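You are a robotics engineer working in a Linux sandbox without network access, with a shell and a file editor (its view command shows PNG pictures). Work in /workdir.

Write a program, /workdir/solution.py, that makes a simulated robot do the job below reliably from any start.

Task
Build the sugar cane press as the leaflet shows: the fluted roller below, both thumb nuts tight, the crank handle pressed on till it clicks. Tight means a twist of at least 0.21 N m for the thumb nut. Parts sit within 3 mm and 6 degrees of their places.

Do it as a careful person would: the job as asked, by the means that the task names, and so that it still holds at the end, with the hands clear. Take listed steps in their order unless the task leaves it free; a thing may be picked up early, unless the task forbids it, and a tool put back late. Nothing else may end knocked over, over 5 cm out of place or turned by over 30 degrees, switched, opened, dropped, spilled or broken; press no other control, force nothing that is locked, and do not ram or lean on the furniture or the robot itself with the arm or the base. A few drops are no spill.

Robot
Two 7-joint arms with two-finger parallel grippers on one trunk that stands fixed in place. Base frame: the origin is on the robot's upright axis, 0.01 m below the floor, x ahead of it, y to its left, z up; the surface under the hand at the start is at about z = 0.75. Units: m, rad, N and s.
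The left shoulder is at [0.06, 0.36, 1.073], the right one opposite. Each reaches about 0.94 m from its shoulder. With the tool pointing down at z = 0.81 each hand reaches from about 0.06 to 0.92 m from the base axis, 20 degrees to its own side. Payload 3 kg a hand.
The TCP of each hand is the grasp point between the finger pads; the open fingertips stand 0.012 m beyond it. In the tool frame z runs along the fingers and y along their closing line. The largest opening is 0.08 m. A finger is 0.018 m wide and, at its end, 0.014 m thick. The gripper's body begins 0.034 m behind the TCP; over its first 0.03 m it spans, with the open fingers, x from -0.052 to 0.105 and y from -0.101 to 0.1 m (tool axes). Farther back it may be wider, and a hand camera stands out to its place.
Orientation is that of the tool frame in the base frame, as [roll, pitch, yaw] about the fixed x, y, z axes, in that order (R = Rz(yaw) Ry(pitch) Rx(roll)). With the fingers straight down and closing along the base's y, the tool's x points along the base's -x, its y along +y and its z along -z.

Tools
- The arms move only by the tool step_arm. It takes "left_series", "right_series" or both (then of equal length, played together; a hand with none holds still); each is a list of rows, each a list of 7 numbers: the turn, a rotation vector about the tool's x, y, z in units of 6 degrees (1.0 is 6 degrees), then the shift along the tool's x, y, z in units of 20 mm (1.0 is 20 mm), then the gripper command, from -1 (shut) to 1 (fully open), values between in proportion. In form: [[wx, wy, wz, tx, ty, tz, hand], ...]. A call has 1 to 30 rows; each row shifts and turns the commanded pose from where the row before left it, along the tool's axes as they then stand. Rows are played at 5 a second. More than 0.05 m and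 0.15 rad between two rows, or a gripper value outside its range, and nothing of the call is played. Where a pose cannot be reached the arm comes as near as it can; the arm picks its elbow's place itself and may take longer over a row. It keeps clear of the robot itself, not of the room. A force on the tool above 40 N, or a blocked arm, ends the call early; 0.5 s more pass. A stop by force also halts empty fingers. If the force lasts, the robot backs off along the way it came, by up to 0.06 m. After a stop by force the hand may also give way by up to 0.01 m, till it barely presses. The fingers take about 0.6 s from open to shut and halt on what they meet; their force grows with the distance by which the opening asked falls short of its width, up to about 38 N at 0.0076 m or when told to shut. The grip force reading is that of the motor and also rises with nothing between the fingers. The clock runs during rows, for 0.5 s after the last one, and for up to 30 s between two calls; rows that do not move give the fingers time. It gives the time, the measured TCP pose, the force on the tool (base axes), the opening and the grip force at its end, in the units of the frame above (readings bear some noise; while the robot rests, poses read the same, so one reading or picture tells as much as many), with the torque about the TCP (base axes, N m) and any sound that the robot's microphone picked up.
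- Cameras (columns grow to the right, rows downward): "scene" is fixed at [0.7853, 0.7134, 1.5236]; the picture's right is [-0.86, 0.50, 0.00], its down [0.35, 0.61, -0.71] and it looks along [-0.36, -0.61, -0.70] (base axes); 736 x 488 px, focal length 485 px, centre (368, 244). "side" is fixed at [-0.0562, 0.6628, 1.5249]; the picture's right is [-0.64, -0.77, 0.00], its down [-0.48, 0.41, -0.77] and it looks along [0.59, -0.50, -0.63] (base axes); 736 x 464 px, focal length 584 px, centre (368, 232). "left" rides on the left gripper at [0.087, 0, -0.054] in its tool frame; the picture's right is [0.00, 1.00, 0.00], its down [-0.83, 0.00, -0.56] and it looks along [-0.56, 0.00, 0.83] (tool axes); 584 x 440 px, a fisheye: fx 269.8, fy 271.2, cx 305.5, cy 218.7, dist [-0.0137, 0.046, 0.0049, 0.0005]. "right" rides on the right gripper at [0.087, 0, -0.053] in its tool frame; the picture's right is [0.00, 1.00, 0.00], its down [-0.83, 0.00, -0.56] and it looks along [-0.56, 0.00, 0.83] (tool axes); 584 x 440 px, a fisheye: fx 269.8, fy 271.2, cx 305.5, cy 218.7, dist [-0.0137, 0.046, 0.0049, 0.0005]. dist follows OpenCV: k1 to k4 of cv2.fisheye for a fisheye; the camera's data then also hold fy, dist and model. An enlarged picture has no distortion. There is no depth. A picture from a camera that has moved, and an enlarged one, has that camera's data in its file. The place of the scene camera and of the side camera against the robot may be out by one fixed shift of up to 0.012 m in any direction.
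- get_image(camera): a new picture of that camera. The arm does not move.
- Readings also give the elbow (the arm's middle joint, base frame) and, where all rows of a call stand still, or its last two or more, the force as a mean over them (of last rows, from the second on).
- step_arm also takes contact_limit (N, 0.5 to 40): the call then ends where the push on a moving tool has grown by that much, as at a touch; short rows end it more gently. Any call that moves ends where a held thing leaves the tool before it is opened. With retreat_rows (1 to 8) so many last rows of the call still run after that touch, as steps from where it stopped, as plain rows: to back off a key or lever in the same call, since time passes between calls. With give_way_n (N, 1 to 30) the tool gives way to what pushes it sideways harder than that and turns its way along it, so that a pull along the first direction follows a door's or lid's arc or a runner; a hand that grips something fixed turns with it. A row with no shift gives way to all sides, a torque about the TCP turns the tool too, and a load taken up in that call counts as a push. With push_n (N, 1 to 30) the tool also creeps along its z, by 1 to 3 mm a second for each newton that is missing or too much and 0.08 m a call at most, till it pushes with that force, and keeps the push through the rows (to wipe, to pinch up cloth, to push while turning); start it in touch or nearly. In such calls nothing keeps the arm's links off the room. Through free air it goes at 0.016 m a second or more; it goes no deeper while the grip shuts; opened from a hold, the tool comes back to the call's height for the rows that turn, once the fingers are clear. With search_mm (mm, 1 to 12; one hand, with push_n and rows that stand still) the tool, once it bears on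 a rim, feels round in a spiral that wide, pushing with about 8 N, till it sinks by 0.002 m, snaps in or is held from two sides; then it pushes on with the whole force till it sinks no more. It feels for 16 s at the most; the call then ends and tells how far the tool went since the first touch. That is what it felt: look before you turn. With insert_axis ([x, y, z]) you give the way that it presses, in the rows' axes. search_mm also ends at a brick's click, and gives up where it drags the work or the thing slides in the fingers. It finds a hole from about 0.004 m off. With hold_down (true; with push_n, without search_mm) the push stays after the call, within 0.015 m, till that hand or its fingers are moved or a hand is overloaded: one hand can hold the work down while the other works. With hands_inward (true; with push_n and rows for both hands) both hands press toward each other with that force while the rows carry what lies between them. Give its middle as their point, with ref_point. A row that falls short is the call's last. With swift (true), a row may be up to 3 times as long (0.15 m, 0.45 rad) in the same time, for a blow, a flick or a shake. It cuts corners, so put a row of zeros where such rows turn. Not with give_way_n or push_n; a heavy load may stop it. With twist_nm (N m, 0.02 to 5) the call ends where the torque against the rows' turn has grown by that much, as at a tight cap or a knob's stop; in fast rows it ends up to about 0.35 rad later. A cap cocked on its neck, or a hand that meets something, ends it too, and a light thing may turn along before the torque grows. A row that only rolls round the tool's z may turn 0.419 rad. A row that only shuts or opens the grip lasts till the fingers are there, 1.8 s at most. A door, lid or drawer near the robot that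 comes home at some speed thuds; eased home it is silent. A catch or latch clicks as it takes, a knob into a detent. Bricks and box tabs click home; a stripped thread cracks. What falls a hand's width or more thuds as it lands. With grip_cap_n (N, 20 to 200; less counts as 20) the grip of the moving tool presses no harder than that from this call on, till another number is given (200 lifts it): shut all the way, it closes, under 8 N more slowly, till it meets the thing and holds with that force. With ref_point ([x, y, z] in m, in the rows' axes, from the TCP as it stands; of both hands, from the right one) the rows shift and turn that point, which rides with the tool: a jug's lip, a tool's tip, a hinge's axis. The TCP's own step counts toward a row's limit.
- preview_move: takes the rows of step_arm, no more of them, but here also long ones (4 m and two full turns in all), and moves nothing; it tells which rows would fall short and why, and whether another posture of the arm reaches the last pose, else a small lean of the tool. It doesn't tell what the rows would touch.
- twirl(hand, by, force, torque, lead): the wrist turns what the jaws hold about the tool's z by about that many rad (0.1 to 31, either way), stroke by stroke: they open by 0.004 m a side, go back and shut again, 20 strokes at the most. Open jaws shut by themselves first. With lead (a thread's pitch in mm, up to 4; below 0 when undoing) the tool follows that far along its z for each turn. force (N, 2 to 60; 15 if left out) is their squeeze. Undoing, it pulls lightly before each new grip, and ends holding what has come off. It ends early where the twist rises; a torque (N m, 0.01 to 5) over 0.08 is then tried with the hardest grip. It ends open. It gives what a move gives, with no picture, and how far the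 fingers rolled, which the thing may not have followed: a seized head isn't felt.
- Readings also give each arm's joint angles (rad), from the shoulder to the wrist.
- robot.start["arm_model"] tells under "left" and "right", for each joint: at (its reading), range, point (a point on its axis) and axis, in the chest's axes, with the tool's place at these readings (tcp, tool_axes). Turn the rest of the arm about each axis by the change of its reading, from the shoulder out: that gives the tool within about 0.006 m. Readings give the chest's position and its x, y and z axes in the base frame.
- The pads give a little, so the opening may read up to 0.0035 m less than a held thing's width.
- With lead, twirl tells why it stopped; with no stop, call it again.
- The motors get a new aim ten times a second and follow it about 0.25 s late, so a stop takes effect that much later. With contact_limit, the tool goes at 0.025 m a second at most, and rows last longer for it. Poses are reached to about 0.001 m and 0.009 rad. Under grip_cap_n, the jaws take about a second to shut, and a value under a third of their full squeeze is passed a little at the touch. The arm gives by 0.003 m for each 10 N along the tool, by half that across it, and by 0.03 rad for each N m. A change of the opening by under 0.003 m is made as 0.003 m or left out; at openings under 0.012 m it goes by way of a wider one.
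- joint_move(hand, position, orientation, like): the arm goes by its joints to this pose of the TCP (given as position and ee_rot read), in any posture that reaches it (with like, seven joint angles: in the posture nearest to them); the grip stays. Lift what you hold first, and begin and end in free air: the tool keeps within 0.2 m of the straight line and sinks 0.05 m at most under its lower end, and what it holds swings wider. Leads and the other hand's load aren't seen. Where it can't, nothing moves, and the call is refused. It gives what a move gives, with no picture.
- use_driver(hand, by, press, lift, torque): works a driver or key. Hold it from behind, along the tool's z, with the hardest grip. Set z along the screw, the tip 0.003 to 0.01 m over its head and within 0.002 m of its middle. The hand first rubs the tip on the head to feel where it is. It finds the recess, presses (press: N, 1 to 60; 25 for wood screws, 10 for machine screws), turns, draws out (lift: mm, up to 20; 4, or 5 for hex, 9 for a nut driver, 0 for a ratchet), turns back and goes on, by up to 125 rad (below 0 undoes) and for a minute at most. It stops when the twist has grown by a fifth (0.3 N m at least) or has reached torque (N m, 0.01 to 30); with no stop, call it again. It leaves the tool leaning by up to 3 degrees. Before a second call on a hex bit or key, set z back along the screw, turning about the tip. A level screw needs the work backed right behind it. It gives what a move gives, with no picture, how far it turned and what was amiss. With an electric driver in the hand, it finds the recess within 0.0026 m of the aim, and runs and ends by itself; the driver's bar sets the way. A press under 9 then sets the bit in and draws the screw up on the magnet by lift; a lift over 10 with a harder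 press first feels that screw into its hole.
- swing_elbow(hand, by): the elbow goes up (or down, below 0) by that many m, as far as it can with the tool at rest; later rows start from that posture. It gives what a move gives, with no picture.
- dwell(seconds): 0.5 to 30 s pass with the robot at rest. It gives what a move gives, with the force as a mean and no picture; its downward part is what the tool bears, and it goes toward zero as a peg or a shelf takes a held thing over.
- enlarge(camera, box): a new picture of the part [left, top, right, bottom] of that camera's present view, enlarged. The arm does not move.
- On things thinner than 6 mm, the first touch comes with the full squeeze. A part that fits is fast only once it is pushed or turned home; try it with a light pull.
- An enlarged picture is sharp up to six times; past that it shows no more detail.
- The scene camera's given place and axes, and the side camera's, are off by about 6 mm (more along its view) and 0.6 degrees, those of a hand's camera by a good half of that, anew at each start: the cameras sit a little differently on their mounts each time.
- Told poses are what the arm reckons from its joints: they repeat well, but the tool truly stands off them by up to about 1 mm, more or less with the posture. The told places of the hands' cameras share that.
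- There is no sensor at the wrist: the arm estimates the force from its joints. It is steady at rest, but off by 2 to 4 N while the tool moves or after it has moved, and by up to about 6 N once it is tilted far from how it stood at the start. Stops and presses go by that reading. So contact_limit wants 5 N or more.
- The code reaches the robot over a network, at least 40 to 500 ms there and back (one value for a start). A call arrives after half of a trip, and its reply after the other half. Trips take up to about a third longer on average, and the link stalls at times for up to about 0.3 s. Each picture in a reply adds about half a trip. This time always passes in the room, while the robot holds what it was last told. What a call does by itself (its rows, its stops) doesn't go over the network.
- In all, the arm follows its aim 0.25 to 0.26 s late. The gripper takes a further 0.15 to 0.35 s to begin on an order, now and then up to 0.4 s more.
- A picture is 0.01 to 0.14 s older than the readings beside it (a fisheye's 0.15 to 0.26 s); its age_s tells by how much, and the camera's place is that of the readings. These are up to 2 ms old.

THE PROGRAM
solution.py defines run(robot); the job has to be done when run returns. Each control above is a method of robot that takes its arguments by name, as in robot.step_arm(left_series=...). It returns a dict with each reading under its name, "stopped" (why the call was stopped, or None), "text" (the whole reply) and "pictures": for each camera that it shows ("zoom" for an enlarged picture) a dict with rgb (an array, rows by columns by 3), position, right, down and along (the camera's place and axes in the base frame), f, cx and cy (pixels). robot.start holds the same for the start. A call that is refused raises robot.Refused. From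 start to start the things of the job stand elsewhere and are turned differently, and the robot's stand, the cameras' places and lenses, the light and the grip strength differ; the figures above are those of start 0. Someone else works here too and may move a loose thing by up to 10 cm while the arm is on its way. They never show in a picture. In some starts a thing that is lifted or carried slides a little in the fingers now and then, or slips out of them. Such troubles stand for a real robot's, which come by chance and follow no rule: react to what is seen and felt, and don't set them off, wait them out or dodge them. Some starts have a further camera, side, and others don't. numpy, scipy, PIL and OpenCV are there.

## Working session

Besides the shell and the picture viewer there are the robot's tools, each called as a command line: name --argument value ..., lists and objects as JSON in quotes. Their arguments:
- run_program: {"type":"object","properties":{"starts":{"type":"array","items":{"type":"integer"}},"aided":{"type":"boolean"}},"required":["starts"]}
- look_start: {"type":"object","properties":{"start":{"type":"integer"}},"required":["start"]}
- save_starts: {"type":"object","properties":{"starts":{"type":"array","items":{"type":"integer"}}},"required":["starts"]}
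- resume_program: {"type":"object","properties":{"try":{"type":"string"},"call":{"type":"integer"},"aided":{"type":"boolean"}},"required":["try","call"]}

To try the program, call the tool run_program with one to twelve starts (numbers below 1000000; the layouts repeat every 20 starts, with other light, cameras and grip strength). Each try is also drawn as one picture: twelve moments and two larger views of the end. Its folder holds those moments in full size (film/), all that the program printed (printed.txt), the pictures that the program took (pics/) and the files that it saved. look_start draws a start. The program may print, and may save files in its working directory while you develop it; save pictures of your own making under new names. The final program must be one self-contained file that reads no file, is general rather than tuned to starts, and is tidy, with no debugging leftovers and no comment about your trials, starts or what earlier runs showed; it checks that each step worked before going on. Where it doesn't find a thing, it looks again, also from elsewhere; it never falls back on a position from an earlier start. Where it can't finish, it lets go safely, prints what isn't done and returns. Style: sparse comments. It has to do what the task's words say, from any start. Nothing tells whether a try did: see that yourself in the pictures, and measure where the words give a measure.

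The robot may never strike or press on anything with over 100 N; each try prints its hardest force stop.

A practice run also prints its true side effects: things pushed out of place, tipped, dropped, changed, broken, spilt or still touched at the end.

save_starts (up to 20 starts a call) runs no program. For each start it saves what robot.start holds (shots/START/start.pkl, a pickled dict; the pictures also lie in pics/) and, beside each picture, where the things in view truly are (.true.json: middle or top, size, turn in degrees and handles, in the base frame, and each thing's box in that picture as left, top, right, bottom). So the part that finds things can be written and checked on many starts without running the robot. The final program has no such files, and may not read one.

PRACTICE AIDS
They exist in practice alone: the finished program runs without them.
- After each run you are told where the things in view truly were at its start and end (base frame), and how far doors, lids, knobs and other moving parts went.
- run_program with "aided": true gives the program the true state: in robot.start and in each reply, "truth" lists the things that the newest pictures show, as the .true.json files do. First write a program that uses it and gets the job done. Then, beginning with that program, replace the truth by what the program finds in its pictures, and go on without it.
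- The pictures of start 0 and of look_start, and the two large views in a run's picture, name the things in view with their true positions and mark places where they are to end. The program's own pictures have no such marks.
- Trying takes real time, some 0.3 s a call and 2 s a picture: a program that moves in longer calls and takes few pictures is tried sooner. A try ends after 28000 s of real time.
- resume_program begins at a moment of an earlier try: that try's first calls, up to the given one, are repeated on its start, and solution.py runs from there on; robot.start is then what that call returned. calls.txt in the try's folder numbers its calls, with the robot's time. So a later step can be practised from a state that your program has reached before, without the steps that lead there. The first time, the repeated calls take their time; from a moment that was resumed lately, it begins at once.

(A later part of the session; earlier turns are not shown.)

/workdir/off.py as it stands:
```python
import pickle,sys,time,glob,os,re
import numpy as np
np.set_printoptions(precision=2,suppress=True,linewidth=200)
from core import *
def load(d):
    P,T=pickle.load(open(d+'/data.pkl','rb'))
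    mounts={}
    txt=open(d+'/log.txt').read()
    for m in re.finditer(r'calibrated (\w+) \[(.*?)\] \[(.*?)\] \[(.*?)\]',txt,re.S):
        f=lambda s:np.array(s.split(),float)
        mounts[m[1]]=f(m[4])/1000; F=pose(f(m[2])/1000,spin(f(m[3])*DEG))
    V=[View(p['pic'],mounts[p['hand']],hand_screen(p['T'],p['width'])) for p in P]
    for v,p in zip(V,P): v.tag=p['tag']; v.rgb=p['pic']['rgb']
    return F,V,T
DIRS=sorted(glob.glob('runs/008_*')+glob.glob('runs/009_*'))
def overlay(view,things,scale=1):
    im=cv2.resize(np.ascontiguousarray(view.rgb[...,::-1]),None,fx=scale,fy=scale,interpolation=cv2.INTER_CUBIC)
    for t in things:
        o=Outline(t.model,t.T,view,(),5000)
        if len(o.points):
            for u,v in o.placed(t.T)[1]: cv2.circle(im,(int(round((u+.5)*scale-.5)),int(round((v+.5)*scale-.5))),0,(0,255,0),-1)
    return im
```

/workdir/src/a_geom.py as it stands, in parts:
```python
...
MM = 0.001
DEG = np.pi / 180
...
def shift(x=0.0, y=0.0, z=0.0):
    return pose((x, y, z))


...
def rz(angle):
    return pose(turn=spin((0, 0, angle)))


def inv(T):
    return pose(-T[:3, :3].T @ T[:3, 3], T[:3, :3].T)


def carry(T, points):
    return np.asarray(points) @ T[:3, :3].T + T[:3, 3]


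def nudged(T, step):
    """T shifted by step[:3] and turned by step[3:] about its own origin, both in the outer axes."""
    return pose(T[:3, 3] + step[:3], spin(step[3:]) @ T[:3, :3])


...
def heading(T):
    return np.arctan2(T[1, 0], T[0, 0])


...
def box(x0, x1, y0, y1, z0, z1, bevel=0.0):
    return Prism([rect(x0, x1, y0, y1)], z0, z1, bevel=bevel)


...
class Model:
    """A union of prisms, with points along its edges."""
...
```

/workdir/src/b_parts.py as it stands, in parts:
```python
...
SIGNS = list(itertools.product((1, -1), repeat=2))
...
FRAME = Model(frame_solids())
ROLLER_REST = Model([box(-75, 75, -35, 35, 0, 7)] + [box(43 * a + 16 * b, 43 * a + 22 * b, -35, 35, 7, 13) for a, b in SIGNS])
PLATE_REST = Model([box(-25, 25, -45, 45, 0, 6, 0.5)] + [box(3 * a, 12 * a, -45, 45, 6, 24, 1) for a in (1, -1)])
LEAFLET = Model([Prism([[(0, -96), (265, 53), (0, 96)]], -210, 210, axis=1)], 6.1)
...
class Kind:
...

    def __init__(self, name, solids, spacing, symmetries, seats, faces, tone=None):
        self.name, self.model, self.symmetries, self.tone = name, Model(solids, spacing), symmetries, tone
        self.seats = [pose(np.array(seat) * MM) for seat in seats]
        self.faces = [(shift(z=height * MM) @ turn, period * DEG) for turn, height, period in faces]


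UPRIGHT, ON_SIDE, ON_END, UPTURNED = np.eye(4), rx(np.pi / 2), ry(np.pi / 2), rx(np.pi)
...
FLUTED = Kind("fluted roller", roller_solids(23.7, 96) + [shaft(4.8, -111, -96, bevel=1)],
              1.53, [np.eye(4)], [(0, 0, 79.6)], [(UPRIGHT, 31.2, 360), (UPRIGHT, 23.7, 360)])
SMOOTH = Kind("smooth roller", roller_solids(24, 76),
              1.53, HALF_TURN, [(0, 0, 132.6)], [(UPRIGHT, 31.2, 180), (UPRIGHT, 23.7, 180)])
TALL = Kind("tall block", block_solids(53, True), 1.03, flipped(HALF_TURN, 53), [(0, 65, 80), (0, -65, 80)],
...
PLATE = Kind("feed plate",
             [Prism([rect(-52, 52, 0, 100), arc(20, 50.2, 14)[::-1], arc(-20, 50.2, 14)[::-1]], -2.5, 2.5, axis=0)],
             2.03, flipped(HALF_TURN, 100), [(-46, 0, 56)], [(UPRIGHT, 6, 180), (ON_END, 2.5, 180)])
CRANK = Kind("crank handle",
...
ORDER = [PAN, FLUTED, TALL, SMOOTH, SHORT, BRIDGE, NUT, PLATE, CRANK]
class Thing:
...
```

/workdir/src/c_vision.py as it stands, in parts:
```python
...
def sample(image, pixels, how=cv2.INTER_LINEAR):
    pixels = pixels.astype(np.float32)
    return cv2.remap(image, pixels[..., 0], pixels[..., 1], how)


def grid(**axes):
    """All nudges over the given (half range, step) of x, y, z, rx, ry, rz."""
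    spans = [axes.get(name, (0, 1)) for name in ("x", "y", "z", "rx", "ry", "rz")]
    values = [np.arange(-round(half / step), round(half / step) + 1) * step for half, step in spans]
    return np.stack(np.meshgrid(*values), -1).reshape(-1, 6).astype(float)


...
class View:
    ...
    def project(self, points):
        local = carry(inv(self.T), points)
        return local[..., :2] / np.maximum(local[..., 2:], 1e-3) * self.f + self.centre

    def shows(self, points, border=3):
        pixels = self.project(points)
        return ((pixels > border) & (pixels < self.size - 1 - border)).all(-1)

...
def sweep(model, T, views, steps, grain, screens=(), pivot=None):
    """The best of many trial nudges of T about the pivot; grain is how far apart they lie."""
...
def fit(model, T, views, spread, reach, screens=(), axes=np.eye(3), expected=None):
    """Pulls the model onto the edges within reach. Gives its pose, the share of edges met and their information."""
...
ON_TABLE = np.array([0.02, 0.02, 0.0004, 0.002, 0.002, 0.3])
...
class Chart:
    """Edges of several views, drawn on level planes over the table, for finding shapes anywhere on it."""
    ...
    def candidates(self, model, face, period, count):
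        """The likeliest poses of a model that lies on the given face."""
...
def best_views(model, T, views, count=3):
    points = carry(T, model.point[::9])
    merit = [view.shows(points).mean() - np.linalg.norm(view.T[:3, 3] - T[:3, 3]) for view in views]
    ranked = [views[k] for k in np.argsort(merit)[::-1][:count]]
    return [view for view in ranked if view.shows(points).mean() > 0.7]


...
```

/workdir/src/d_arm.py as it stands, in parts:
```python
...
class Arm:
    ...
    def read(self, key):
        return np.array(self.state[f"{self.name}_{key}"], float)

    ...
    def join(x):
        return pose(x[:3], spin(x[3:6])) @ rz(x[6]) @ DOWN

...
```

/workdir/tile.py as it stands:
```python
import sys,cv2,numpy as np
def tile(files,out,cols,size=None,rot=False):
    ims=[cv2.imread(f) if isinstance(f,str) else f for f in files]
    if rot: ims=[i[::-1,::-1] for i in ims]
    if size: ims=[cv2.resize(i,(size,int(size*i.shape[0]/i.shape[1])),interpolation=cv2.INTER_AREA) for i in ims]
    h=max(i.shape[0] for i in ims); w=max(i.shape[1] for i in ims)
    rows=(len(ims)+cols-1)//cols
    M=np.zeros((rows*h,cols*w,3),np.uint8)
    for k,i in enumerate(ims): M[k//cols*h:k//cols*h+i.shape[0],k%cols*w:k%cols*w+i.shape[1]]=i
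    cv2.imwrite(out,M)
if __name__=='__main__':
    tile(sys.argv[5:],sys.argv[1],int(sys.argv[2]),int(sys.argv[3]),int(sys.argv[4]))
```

View /workdir/pics/a.png

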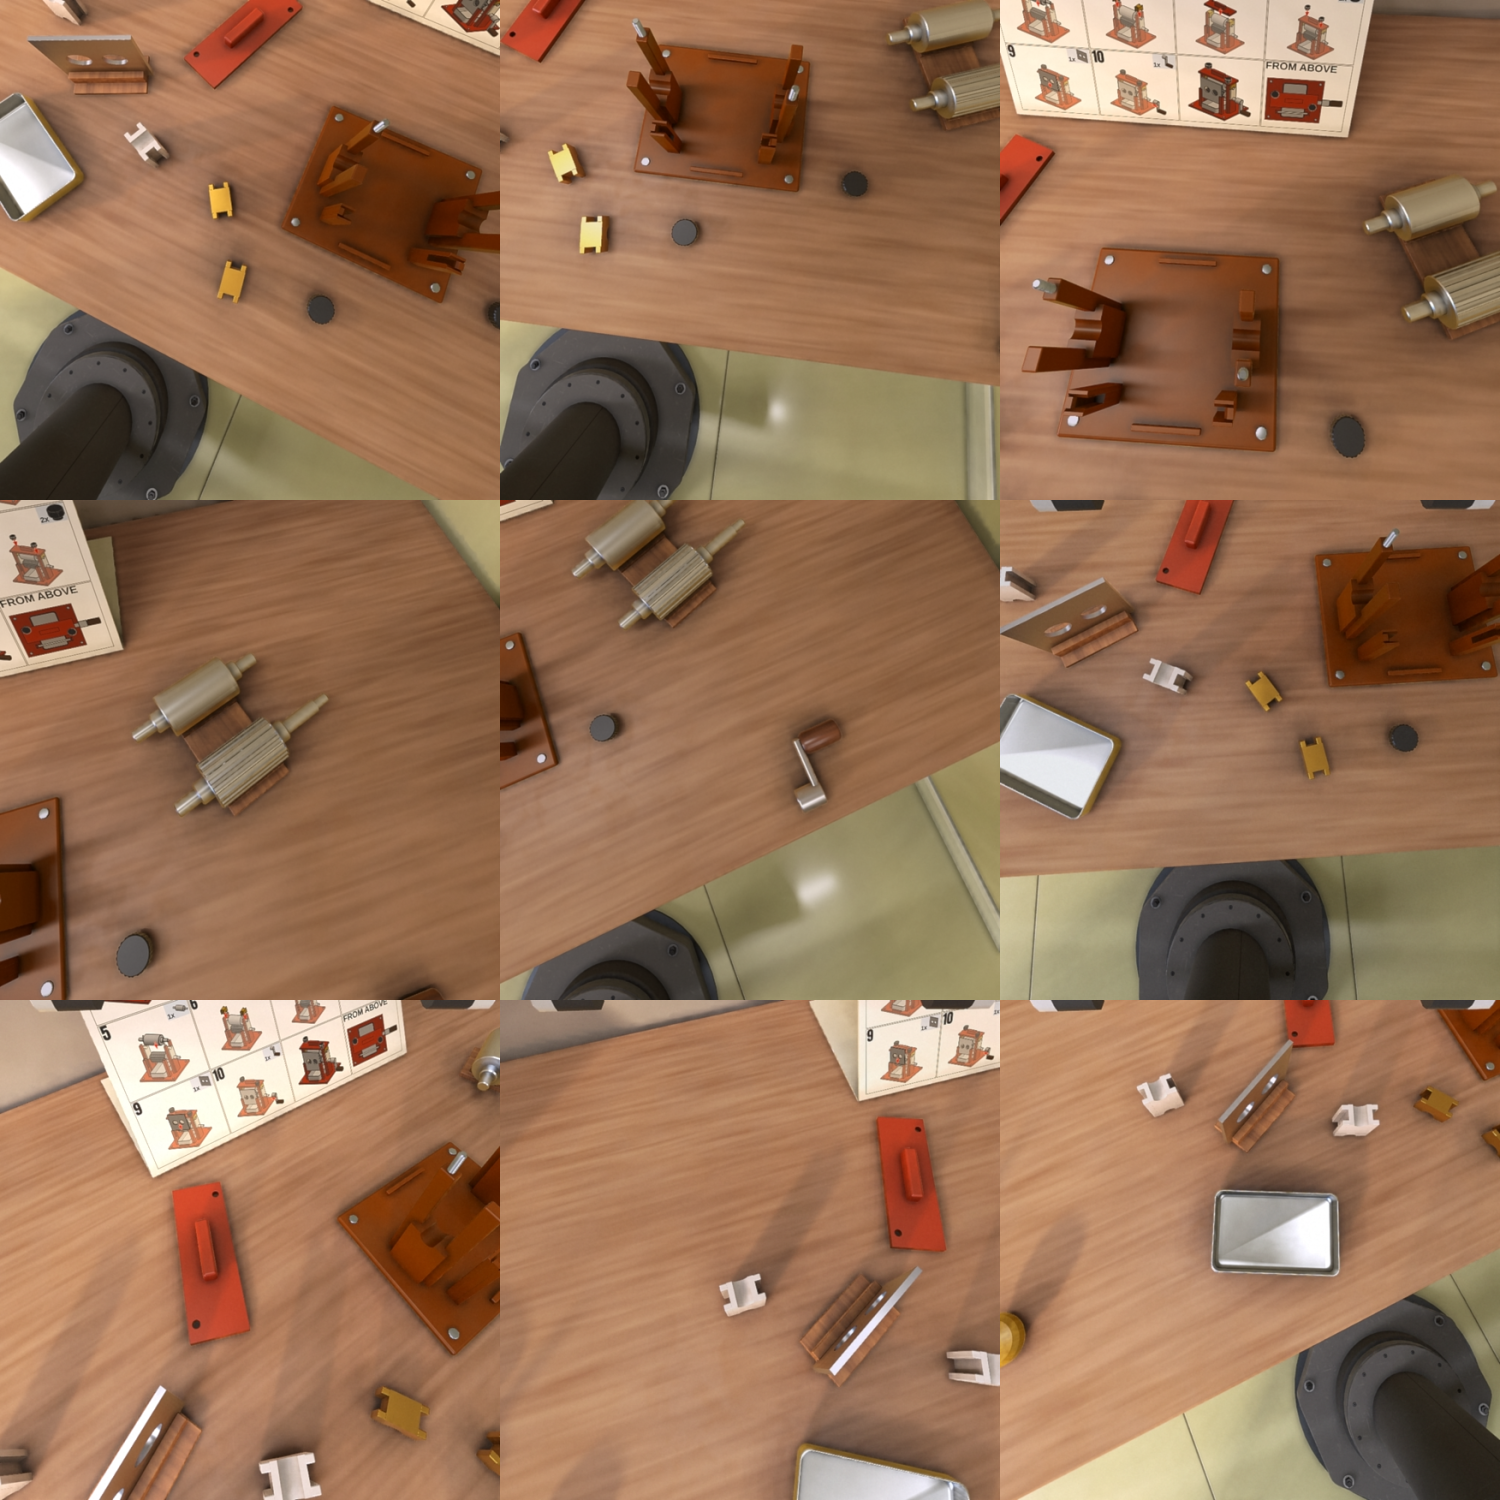

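```bash
cd /workdir && cat > t2.py <<'E'
from off import *
for d in sys.argv[1:]:
    F,V,T=load(d); S=[v for v in V if v.tag=='survey']; table=F[2,3]
    t0=time.time(); ch=Chart(S,table); print(d,ch.size,round(time.time()-t0,1))
    fr=Thing(FRAME,F)
    for K in ORDER:
        t0=time.time()
        C=ch.candidates(K.model,*K.faces[0],6); t1=time.time()
        out=[]
        for c in C:
            vs=best_views(K.model,c,S)
            if not vs: out.append('-'); continue
            c=sweep(K.model,c,vs,grid(x=(.003,.0015),y=(.003,.0015),rz=(6*DEG,2*DEG)),0.002)
            c,s,_=fit(K.model,c,vs,ON_TABLE,0.003)
            m=carry(c,K.model.middle)
            dd,n=min((np.linalg.norm(m[:2]-t['centre'][:2]),t['name']) for t in T if 'rest' not in t['name'])
            out.append(('*%.2f(%.0f)'%(s,dd*1000)) if n==K.name and dd<0.012 else '%.2f%s'%(s,n[:4] if dd<0.04 else ''))
        print(' ',K.name[:6],' '.join(out),'| %.1f %.1f'%(t1-t0,time.time()-t1))
E
(python3 t2.py runs/009_start9 runs/008_start0 runs/008_start16 > o1.txt &  python3 t2.py runs/009_start1 runs/009_start2 runs/009_start4 > o2.txt; wait); cat o1.txt o2.txt
```

```text
runs/009_start9 (629, 997) 1.9
  juice  *0.86(2) *0.56(11) 0.29 0.36 - - | 0.5 0.2
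  fluted *0.76(1) 0.66flut 0.65smoo 0.71smoo 0.23 0.30 | 1.7 0.3
  tall b *0.77(1) *0.77(1) 0.32 0.13 0.22 0.34 | 0.2 0.2
  smooth 0.78flut *0.77(0) 0.34juic 0.33 0.28 0.26 | 0.5 0.2
  short  *0.79(0) *0.65(1) 0.30 0.33 0.30 0.30 | 0.2 0.2
  top br *0.85(1) 0.56top  0.48top  0.55top  0.39 0.40 | 0.6 0.3
  thumb  *0.87(0) *0.90(1) 0.32 0.28 0.39cran 0.22shor | 0.1 0.1
  feed p 0.39juic *0.73(2) 0.31juic 0.40juic *0.46(8) 0.28 | 0.4 0.1
  crank  *0.80(1) 0.43cran 0.29juic 0.49 0.26 0.32juic | 0.8 0.1
runs/008_start0 (693, 924) 1.4
  juice  *0.97(1) 0.38 0.54juic 0.33 0.35 0.50juic | 0.7 0.2
  fluted *0.72(2) 0.62flut 0.62smoo 0.61smoo 0.29 0.25 | 1.7 0.3
  tall b *0.79(2) *0.81(2) 0.29shor 0.10 0.16 0.26shor | 0.2 0.2
  smooth 0.70flut *0.71(2) 0.19 0.25 0.32 0.28juic | 0.5 0.2
  short  *0.74(1) *0.78(2) 0.28 0.32 0.28 0.30 | 0.2 0.1
  top br *0.93(2) 0.60top  0.48 0.58top  0.41 0.44 | 0.6 0.3
  thumb  *0.93(3) *0.91(2) 0.46 0.36cran 0.37 0.26shor | 0.1 0.1
  feed p *0.87(2) 0.47 0.49 0.61juic 0.47feed 0.44feed | 0.4 0.2
  crank  *0.78(2) 0.44juic 0.22 0.30 0.29 0.33 | 0.9 0.2
runs/008_start16 (656, 992) 1.4
  juice  *0.98(1) 0.37 0.48smoo *0.67(10) 0.27 0.34 | 0.6 0.2
  fluted *0.71(1) 0.58flut 0.61smoo 0.63smoo 0.24 0.25 | 1.7 0.2
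  tall b *0.81(1) *0.77(1) 0.31 0.12 0.10 0.06 | 0.2 0.2
  smooth 0.72flut *0.77(2) 0.33 0.33juic 0.15 0.36flut | 0.5 0.2
  short  *0.67(0) 0.29 *0.72(2) 0.53tall 0.30 0.19 | 0.2 0.2
  top br *0.89(1) 0.56top  0.43 0.31 *0.57(12) 0.42 | 0.7 0.3
  thumb  *0.94(1) *0.91(1) 0.12 0.32cran 0.27tall 0.36cran | 0.1 0.1
  feed p *0.84(1) 0.91juic 0.86juic 0.89 0.39feed 0.48feed | 0.4 0.2
  crank  *0.71(1) 0.46 0.53juic 0.29 0.47juic 0.26 | 0.8 0.2
runs/009_start1 (677, 959) 1.8
  juice  *0.93(1) 0.37 0.45smoo *0.51(12) 0.30 - | 0.6 0.2
  fluted *0.73(1) 0.66smoo 0.61flut 0.70smoo 0.33 0.37 | 1.7 0.3
  tall b *0.74(1) *0.74(2) 0.50flut 0.35flut 0.36flut 0.18 | 0.2 0.3
  smooth *0.78(1) 0.72flut 0.39flut 0.35 0.28 0.26juic | 0.5 0.2
  short  *0.72(1) *0.76(1) 0.65flut 0.56flut 0.51flut 0.53flut | 0.2 0.2
  top br *0.86(1) 0.61top  0.35 0.41 0.60top  0.48 | 0.6 0.3
  thumb  *0.97(1) *0.88(1) 0.22 0.25 0.39cran 0.23 | 0.1 0.1
  feed p 0.46juic *0.90(2) 0.51flut 0.54flut 0.49 0.49flut | 0.4 0.2
  crank  *0.65(1) 0.12 0.34 0.37juic 0.52flut 0.42 | 0.8 0.2
runs/009_start2 (646, 931) 1.3
  juice  *0.95(1) 0.49juic 0.34 0.32 0.33 *0.50(12) | 0.5 0.2
  fluted *0.73(1) 0.59flut 0.63smoo 0.64smoo 0.30 0.28 | 1.7 0.3
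  tall b *0.81(1) *0.76(1) 0.35 0.21 0.10 0.40flut | 0.2 0.2
  smooth *0.73(1) 0.71flut 0.28 0.26juic 0.21juic 0.34juic | 0.4 0.2
  short  *0.74(0) *0.75(1) 0.41 0.33 0.31 0.27 | 0.2 0.1
  top br *0.92(1) 0.44 0.59top  0.38 *0.62(11) 0.32 | 0.6 0.3
  thumb  *0.91(1) *0.96(1) 0.52 0.38cran 0.25 0.28 | 0.1 0.1
  feed p *0.70(1) 0.77juic 0.33juic *0.72(9) *0.55(11) 0.87juic | 0.4 0.2
  crank  *0.83(1) 0.50 0.22 0.41juic 0.43juic 0.28 | 0.8 0.2
runs/009_start4 (683, 924) 1.4
  juice  *0.89(1) 0.43 0.44juic 0.45smoo - *0.58(10) | 0.7 0.2
  fluted *0.69(2) 0.59flut 0.64smoo 0.61smoo 0.19 0.24 | 1.8 0.3
  tall b *0.70(1) *0.79(0) 0.13 0.24 0.10 0.16 | 0.2 0.2
  smooth 0.73flut *0.72(2) 0.23 0.26 0.19 0.28 | 0.5 0.2
  short  *0.56(1) *0.66(0) 0.28 0.23 0.23 0.23 | 0.2 0.1
  top br *0.92(0) 0.42 0.59top  0.28 0.29 0.47 | 0.6 0.2
  thumb  *0.90(2) *0.75(1) 0.44cran 0.30 0.19 0.28 | 0.1 0.1
  feed p *0.74(0) 0.39juic 0.53 0.45flut 0.23 0.44feed | 0.4 0.2
  crank  *0.77(1) 0.29 0.29 0.29 0.32 0.26 | 0.7 0.1
```

```bash
cd /workdir && cat > t3.py <<'E'
from off import *
from tile import tile
ims=[]
for d in ['runs/008_start0','runs/009_start2','runs/009_start6']:
    F,V,T=load(d); table=F[2,3]
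    for nm,M,dy in (('cane press leaflet',LEAFLET,90),('roller rest',ROLLER_REST,90),('plate rest',PLATE_REST,90)):
        t=[t for t in T if t['name']==nm][0]
        X=shift(*t['centre'][:2],table)@rz((t['yaw']+dy)*DEG)
        pts=carry(X,M.point)
        v=max(V,key=lambda v:v.shows(pts).mean()-0.5*np.linalg.norm(v.T[:3,3]-X[:3,3]))
        sc=1 if M is LEAFLET else 3
        im=overlay(v,[Thing(M,X)],sc)
        if sc>1:
            c=v.project(X[:3,3])*sc; im=cv2.getRectSubPix(im,(584,584),tuple(map(float,c)))
        ims.append(im)
tile(ims,'pics/a.png',3,500,1)
E
python3 t3.py
```

```text
(no output)
```

View /workdir/pics/a.png

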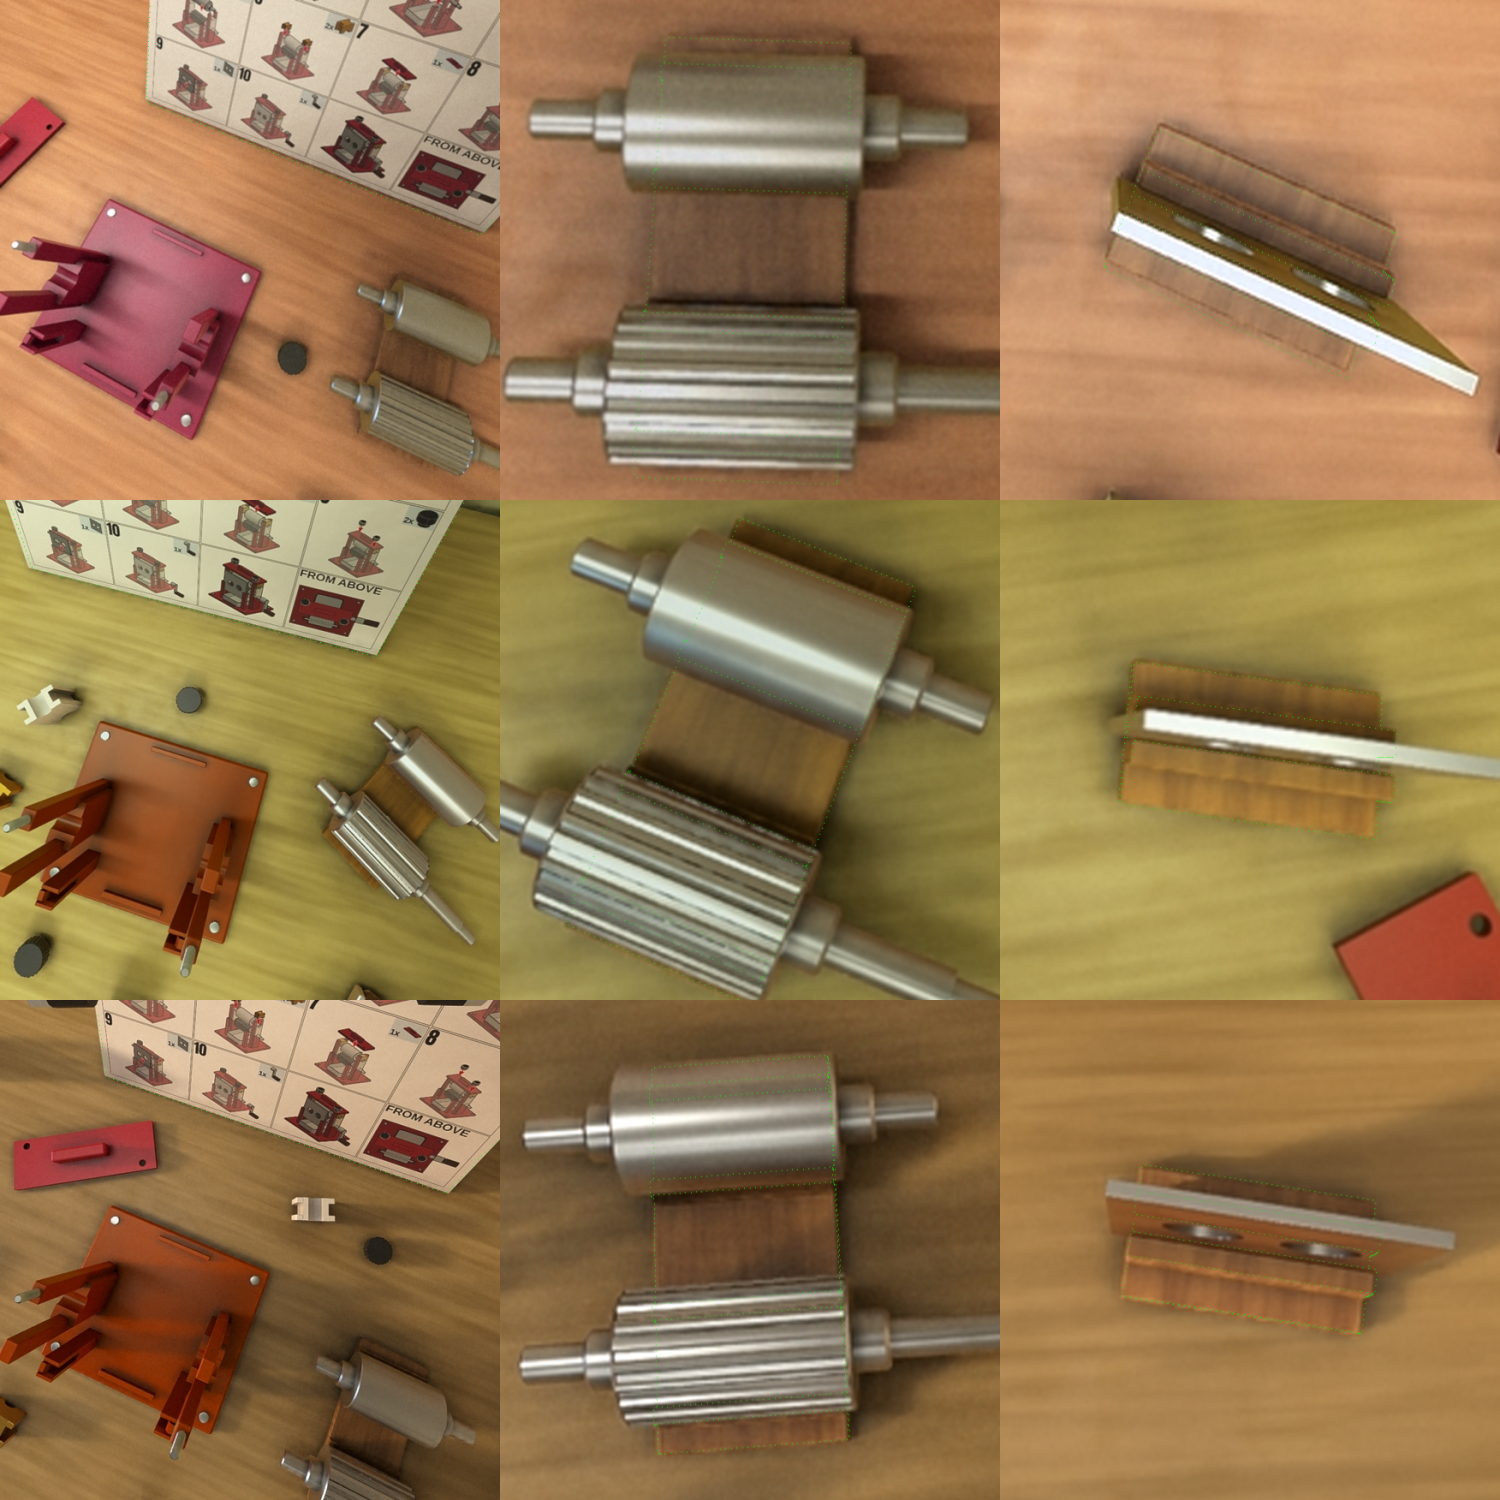

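```bash
cd /workdir && python3 - <<'E'
import re
s=open('src/b_parts.py').read()
s=s.replace('''ROLLER_REST = Model([box(-75, 75, -35, 35, 0, 7)] + [box(43 * a + 16 * b, 43 * a + 22 * b, -35, 35, 7, 13) for a, b in SIGNS])
PLATE_REST = Model([box(-25, 25, -45, 45, 0, 6, 0.5)] + [box(3 * a, 12 * a, -45, 45, 6, 24, 1) for a in (1, -1)])''',
'''ROLLER_REST = Model([box(-43, 43, -37, 37, -31.2, -18.2)])
PLATE_REST = Model([box(-25, 25, -45, 45, -6, 0, 0.5)] + [box(3 * a, 12 * a, -45, 45, 0, 18, 1) for a in (1, -1)])''')
s=s.replace('faces, tone=None):','faces, rest=None):').replace('self.tone = name, Model(solids, spacing), symmetries, tone','self.rest = name, Model(solids, spacing), symmetries, rest')
for t in ('pale','brass','red','black'): s=s.replace(', "%s")'%t,')')
s=s.replace('(UPRIGHT, 23.7, 360)])','(UPRIGHT, 23.7, 360)], ROLLER_REST)').replace('(UPRIGHT, 23.7, 180)])','(UPRIGHT, 23.7, 180)], ROLLER_REST)').replace('(ON_END, 2.5, 180)])','(ON_END, 2.5, 180)], PLATE_REST)')
open('src/b_parts.py','w').write(s)
E
cat >> src/c_vision.py <<'E'

def find_leaflet(views, frame):
    """The leaflet behind the frame, by how much whiter it is just inside its rim than just outside."""
    def rim(inset):
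        foot = [(-96 + inset, y, max(1.8 * inset, 0)) for y in range(-200, 201, 20)]
        sides = [(-96 + 0.562 * z, a * (210 - inset), z) for z in range(10, 200, 12) for a in (1, -1)]
        return np.array(foot + sides) * MM

    T = frame @ shift(x=0.3)
    whiteness = [view.lab[..., 0] - np.hypot(view.lab[..., 1], view.lab[..., 2]) for view in views]
    for steps, inset in ((grid(x=(0.1, 0.005), y=(0.15, 0.15), rz=(25 * DEG, 2 * DEG)), 5),
                         (grid(y=(0.3, 0.004)), 5),
                         (grid(x=(0.008, MM), y=(0.006, 0.002), rz=(2 * DEG, 0.4 * DEG)), 2)):
        trials = np.array([T @ nudged(np.eye(4), step) for step in steps])
        inner, outer = (rim(d) @ trials[:, :3, :3].transpose(0, 2, 1) + trials[:, None, :3, 3] for d in (inset, -inset))
        total = sum(((sample(white, view.project(inner)) - sample(white, view.project(outer))).clip(-15, 15)
                     * view.shows(inner) * view.shows(outer)).sum(1) for view, white in zip(views, whiteness))
        T = trials[total.argmax()]
    return Thing(LEAFLET, T, score=total.max())


def ribbing(T, views):
    """How strongly the brightness ripples round a roller's body."""
    ripples = []
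    for view in views:
        eye = carry(inv(T), view.T[:3, 3])
        angle, y = np.meshgrid(np.arctan2(eye[2], eye[0]) + np.linspace(-1, 1, 77), np.linspace(-25, 25, 9))
        points = carry(T, np.dstack([23.5 * np.cos(angle), y, 23.5 * np.sin(angle)]) * MM)
        light = sample(view.lab[..., 0], view.project(points))
        ripples.append(np.median(np.abs(light - cv2.blur(light, (9, 1)))) / (light.mean() + 1))
    return max(ripples)

E
cat > build.sh <<'E'
cat src/a_geom.py src/b_parts.py src/c_vision.py src/d_arm.py > core.py
E
sh build.sh; cat > t2.py <<'E'
from off import *
for d in sys.argv[1:]:
    F,V,T=load(d); S=[v for v in V if v.tag=='survey']; table=F[2,3]
    t0=time.time(); Lf=find_leaflet(V,F); print(d,Lf.T[:3,3]*1000,round(heading(Lf.T)/DEG-90,1),round(Lf.score),[(t['centre'],t['yaw']) for t in T if 'leaflet' in t['name']],round(time.time()-t0,1))
    ch=Chart(S,table)
    for K in (FLUTED,PLATE):
      for face in K.faces:
        C=ch.candidates(K.model,*face,4 if K is FLUTED else 7)
        out=[]
        for c in C:
            vs=best_views(K.model,c,S)
            if not vs: out.append('-'); continue
            c=sweep(K.model,c,vs,grid(x=(.003,.0015),y=(.003,.0015),rz=(6*DEG,2*DEG)),0.002)
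            c,s,_=fit(K.model,c,vs,ON_TABLE,0.003)
            m=carry(c,K.model.middle)
            dd,n=min((np.linalg.norm(m[:2]-t['centre'][:2]),t['name']) for t in T if 'rest' not in t['name'])
            x=ribbing(c,vs)*10 if K is FLUTED else fit(K.rest,c,vs,ON_TABLE/10,0.002,[Thing(K.model,c)])[1]
            out.append((('*%.2f(%.0f)'%(s,dd*1000)) if n==K.name and dd<0.012 else '%.2f%s'%(s,n[:4] if dd<0.04 else ''))+'/%.2f'%x)
        print(' ',K.name[:6],' '.join(out))
E
(python3 t2.py runs/009_start9 runs/008_start0 runs/008_start16 runs/009_start6 > o1.txt &  python3 t2.py runs/009_start1 runs/009_start2 runs/009_start4 runs/009_start15 > o2.txt; wait); cat o1.txt o2.txt
```

```text
runs/009_start9 [ 976.85 -176.55  732.04] -87.9 3220 [([0.976, -0.176, 0.866], -88.0)] 0.8
  fluted *0.76(1)/0.34 0.66flut/0.40 0.65smoo/0.06 0.71smoo/0.06
  fluted *0.69(3)/0.34 0.52flut/0.42 0.28/0.13 0.47smoo/0.06
  feed p 0.39juic/0.15 *0.73(2)/0.87 0.31juic/0.12 0.40juic/0.14 *0.46(8)/0.64 0.28/0.11 0.44feed/0.61
  feed p 0.41/0.01 0.31/0.21 0.29/0.31 - 0.31/0.07 0.29/0.14 0.30/0.01
runs/008_start0 [828.76 -57.47 750.46] -84.3 2687 [([0.826, -0.058, 0.882], -84.0)] 0.9
  fluted *0.72(2)/0.71 0.62flut/0.71 0.62smoo/0.21 0.61smoo/0.21
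  fluted *0.54(2)/0.68 0.36/0.19 0.48flut/0.68 0.39smoo/0.20
  feed p *0.87(2)/0.79 0.47/0.10 0.49/0.22 0.61juic/0.14 0.47feed/0.58 0.44feed/0.56 0.57/0.20
  feed p 0.35/0.03 0.29/0.04 0.32/0.02 0.30/0.01 0.37/0.10 0.33/0.26 0.29/0.01
runs/008_start16 [1027.15 -269.    736.2 ] -86.2 1995 [([1.029, -0.27, 0.869], -84.0)] 0.8
  fluted *0.71(1)/0.26 0.58flut/0.26 0.61smoo/0.11 0.63smoo/0.09
  fluted *0.67(2)/0.23 0.50flut/0.24 0.51smoo/0.10 0.45smoo/0.09
  feed p *0.84(1)/0.86 0.91juic/0.07 0.86juic/0.07 0.89/0.10 0.39feed/0.15 0.48feed/0.63 0.53/0.22
  feed p 0.42/0.11 0.27/0.15 0.28/0.29 0.21thum/0.02 0.28/0.29 0.35/0.14 0.29/0.02
runs/009_start6 [ 786.   -150.76  744.77] -90.0 2714 [([0.786, -0.151, 0.878], -90.0)] 0.8
  fluted *0.70(1)/1.07 0.61smoo/0.24 0.62smoo/0.24 0.61flut/1.09
  fluted *0.54(2)/1.06 0.42smoo/0.24 0.29/0.22 0.46flut/1.02
  feed p *0.94(0)/0.79 0.65feed/0.43 0.45flut/0.44 *0.87(8)/0.62 0.23/0.07 *0.83(11)/0.65 0.24/0.04
  feed p 0.38/0.10 0.30/0.00 0.35/0.11 0.35/0.37 0.29/0.29 - 0.31top /0.43
runs/009_start1 [ 818.12 -247.89  732.46] -90.3 3637 [([0.818, -0.248, 0.864], -90.0)] 0.7
  fluted *0.73(1)/1.28 0.66smoo/0.13 0.61flut/1.19 0.70smoo/0.13
  fluted *0.55(1)/1.23 0.46smoo/0.13 0.44flut/1.14 0.49smoo/0.14
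  feed p 0.46juic/0.09 *0.90(2)/0.68 0.51flut/0.47 0.54flut/0.53 0.49/0.09 0.49flut/0.53 0.38juic/0.11
  feed p 0.35top /0.34 - 0.34smoo/0.20 0.35/0.16 0.32/0.08 0.29/0.02 0.27/0.05
runs/009_start2 [806.8  -38.16 740.34] -83.8 3370 [([0.807, -0.041, 0.873], -84.0)] 0.7
  fluted *0.73(1)/0.85 0.59flut/0.85 0.63smoo/0.13 0.64smoo/0.17
  fluted *0.56(3)/0.74 0.37/0.25 0.46smoo/0.16 0.44flut/0.77
  feed p *0.70(1)/0.82 0.77juic/0.09 0.33juic/0.08 *0.72(9)/0.60 *0.55(11)/0.59 0.87juic/0.11 0.70juic/0.10
  feed p 0.24juic/0.17 0.33/0.10 0.29/0.29 0.22thum/0.28 0.19juic/0.24 0.19juic/0.17 0.27thum/0.29
runs/009_start4 [ 797.91 -213.88  748.73] -85.9 2732 [([0.799, -0.215, 0.881], -86.0)] 0.7
  fluted *0.69(2)/0.87 0.59flut/0.87 0.64smoo/0.16 0.61smoo/0.16
  fluted *0.50(4)/0.83 0.47smoo/0.16 0.51smoo/0.18 0.43flut/0.85
  feed p *0.74(0)/0.87 0.39juic/0.15 0.53/0.11 0.45flut/0.43 0.23/0.10 0.44feed/0.61 0.19/0.11
  feed p 0.34/0.18 0.28/0.36 0.42/0.09 0.23juic/0.21 0.26/0.09 0.33/0.11 0.29/0.07
runs/009_start15 [ 769.37 -215.44  736.54] -94.5 3254 [([0.768, -0.215, 0.868], -94.0)] 0.6
  fluted *0.76(1)/1.20 0.68smoo/0.18 0.63flut/1.21 0.68smoo/0.18
  fluted *0.57(3)/1.18 0.46flut/1.22 0.45smoo/0.16 0.47smoo/0.16
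  feed p *0.83(2)/0.75 0.50flut/0.47 0.54flut/0.50 0.44feed/0.59 0.46feed/0.53 0.44feed/0.37 0.58/0.17
  feed p 0.36/0.30 0.32/0.02 0.39/0.03 0.28/0.29 0.22/0.12 0.32/0.13 0.31/0.07
```

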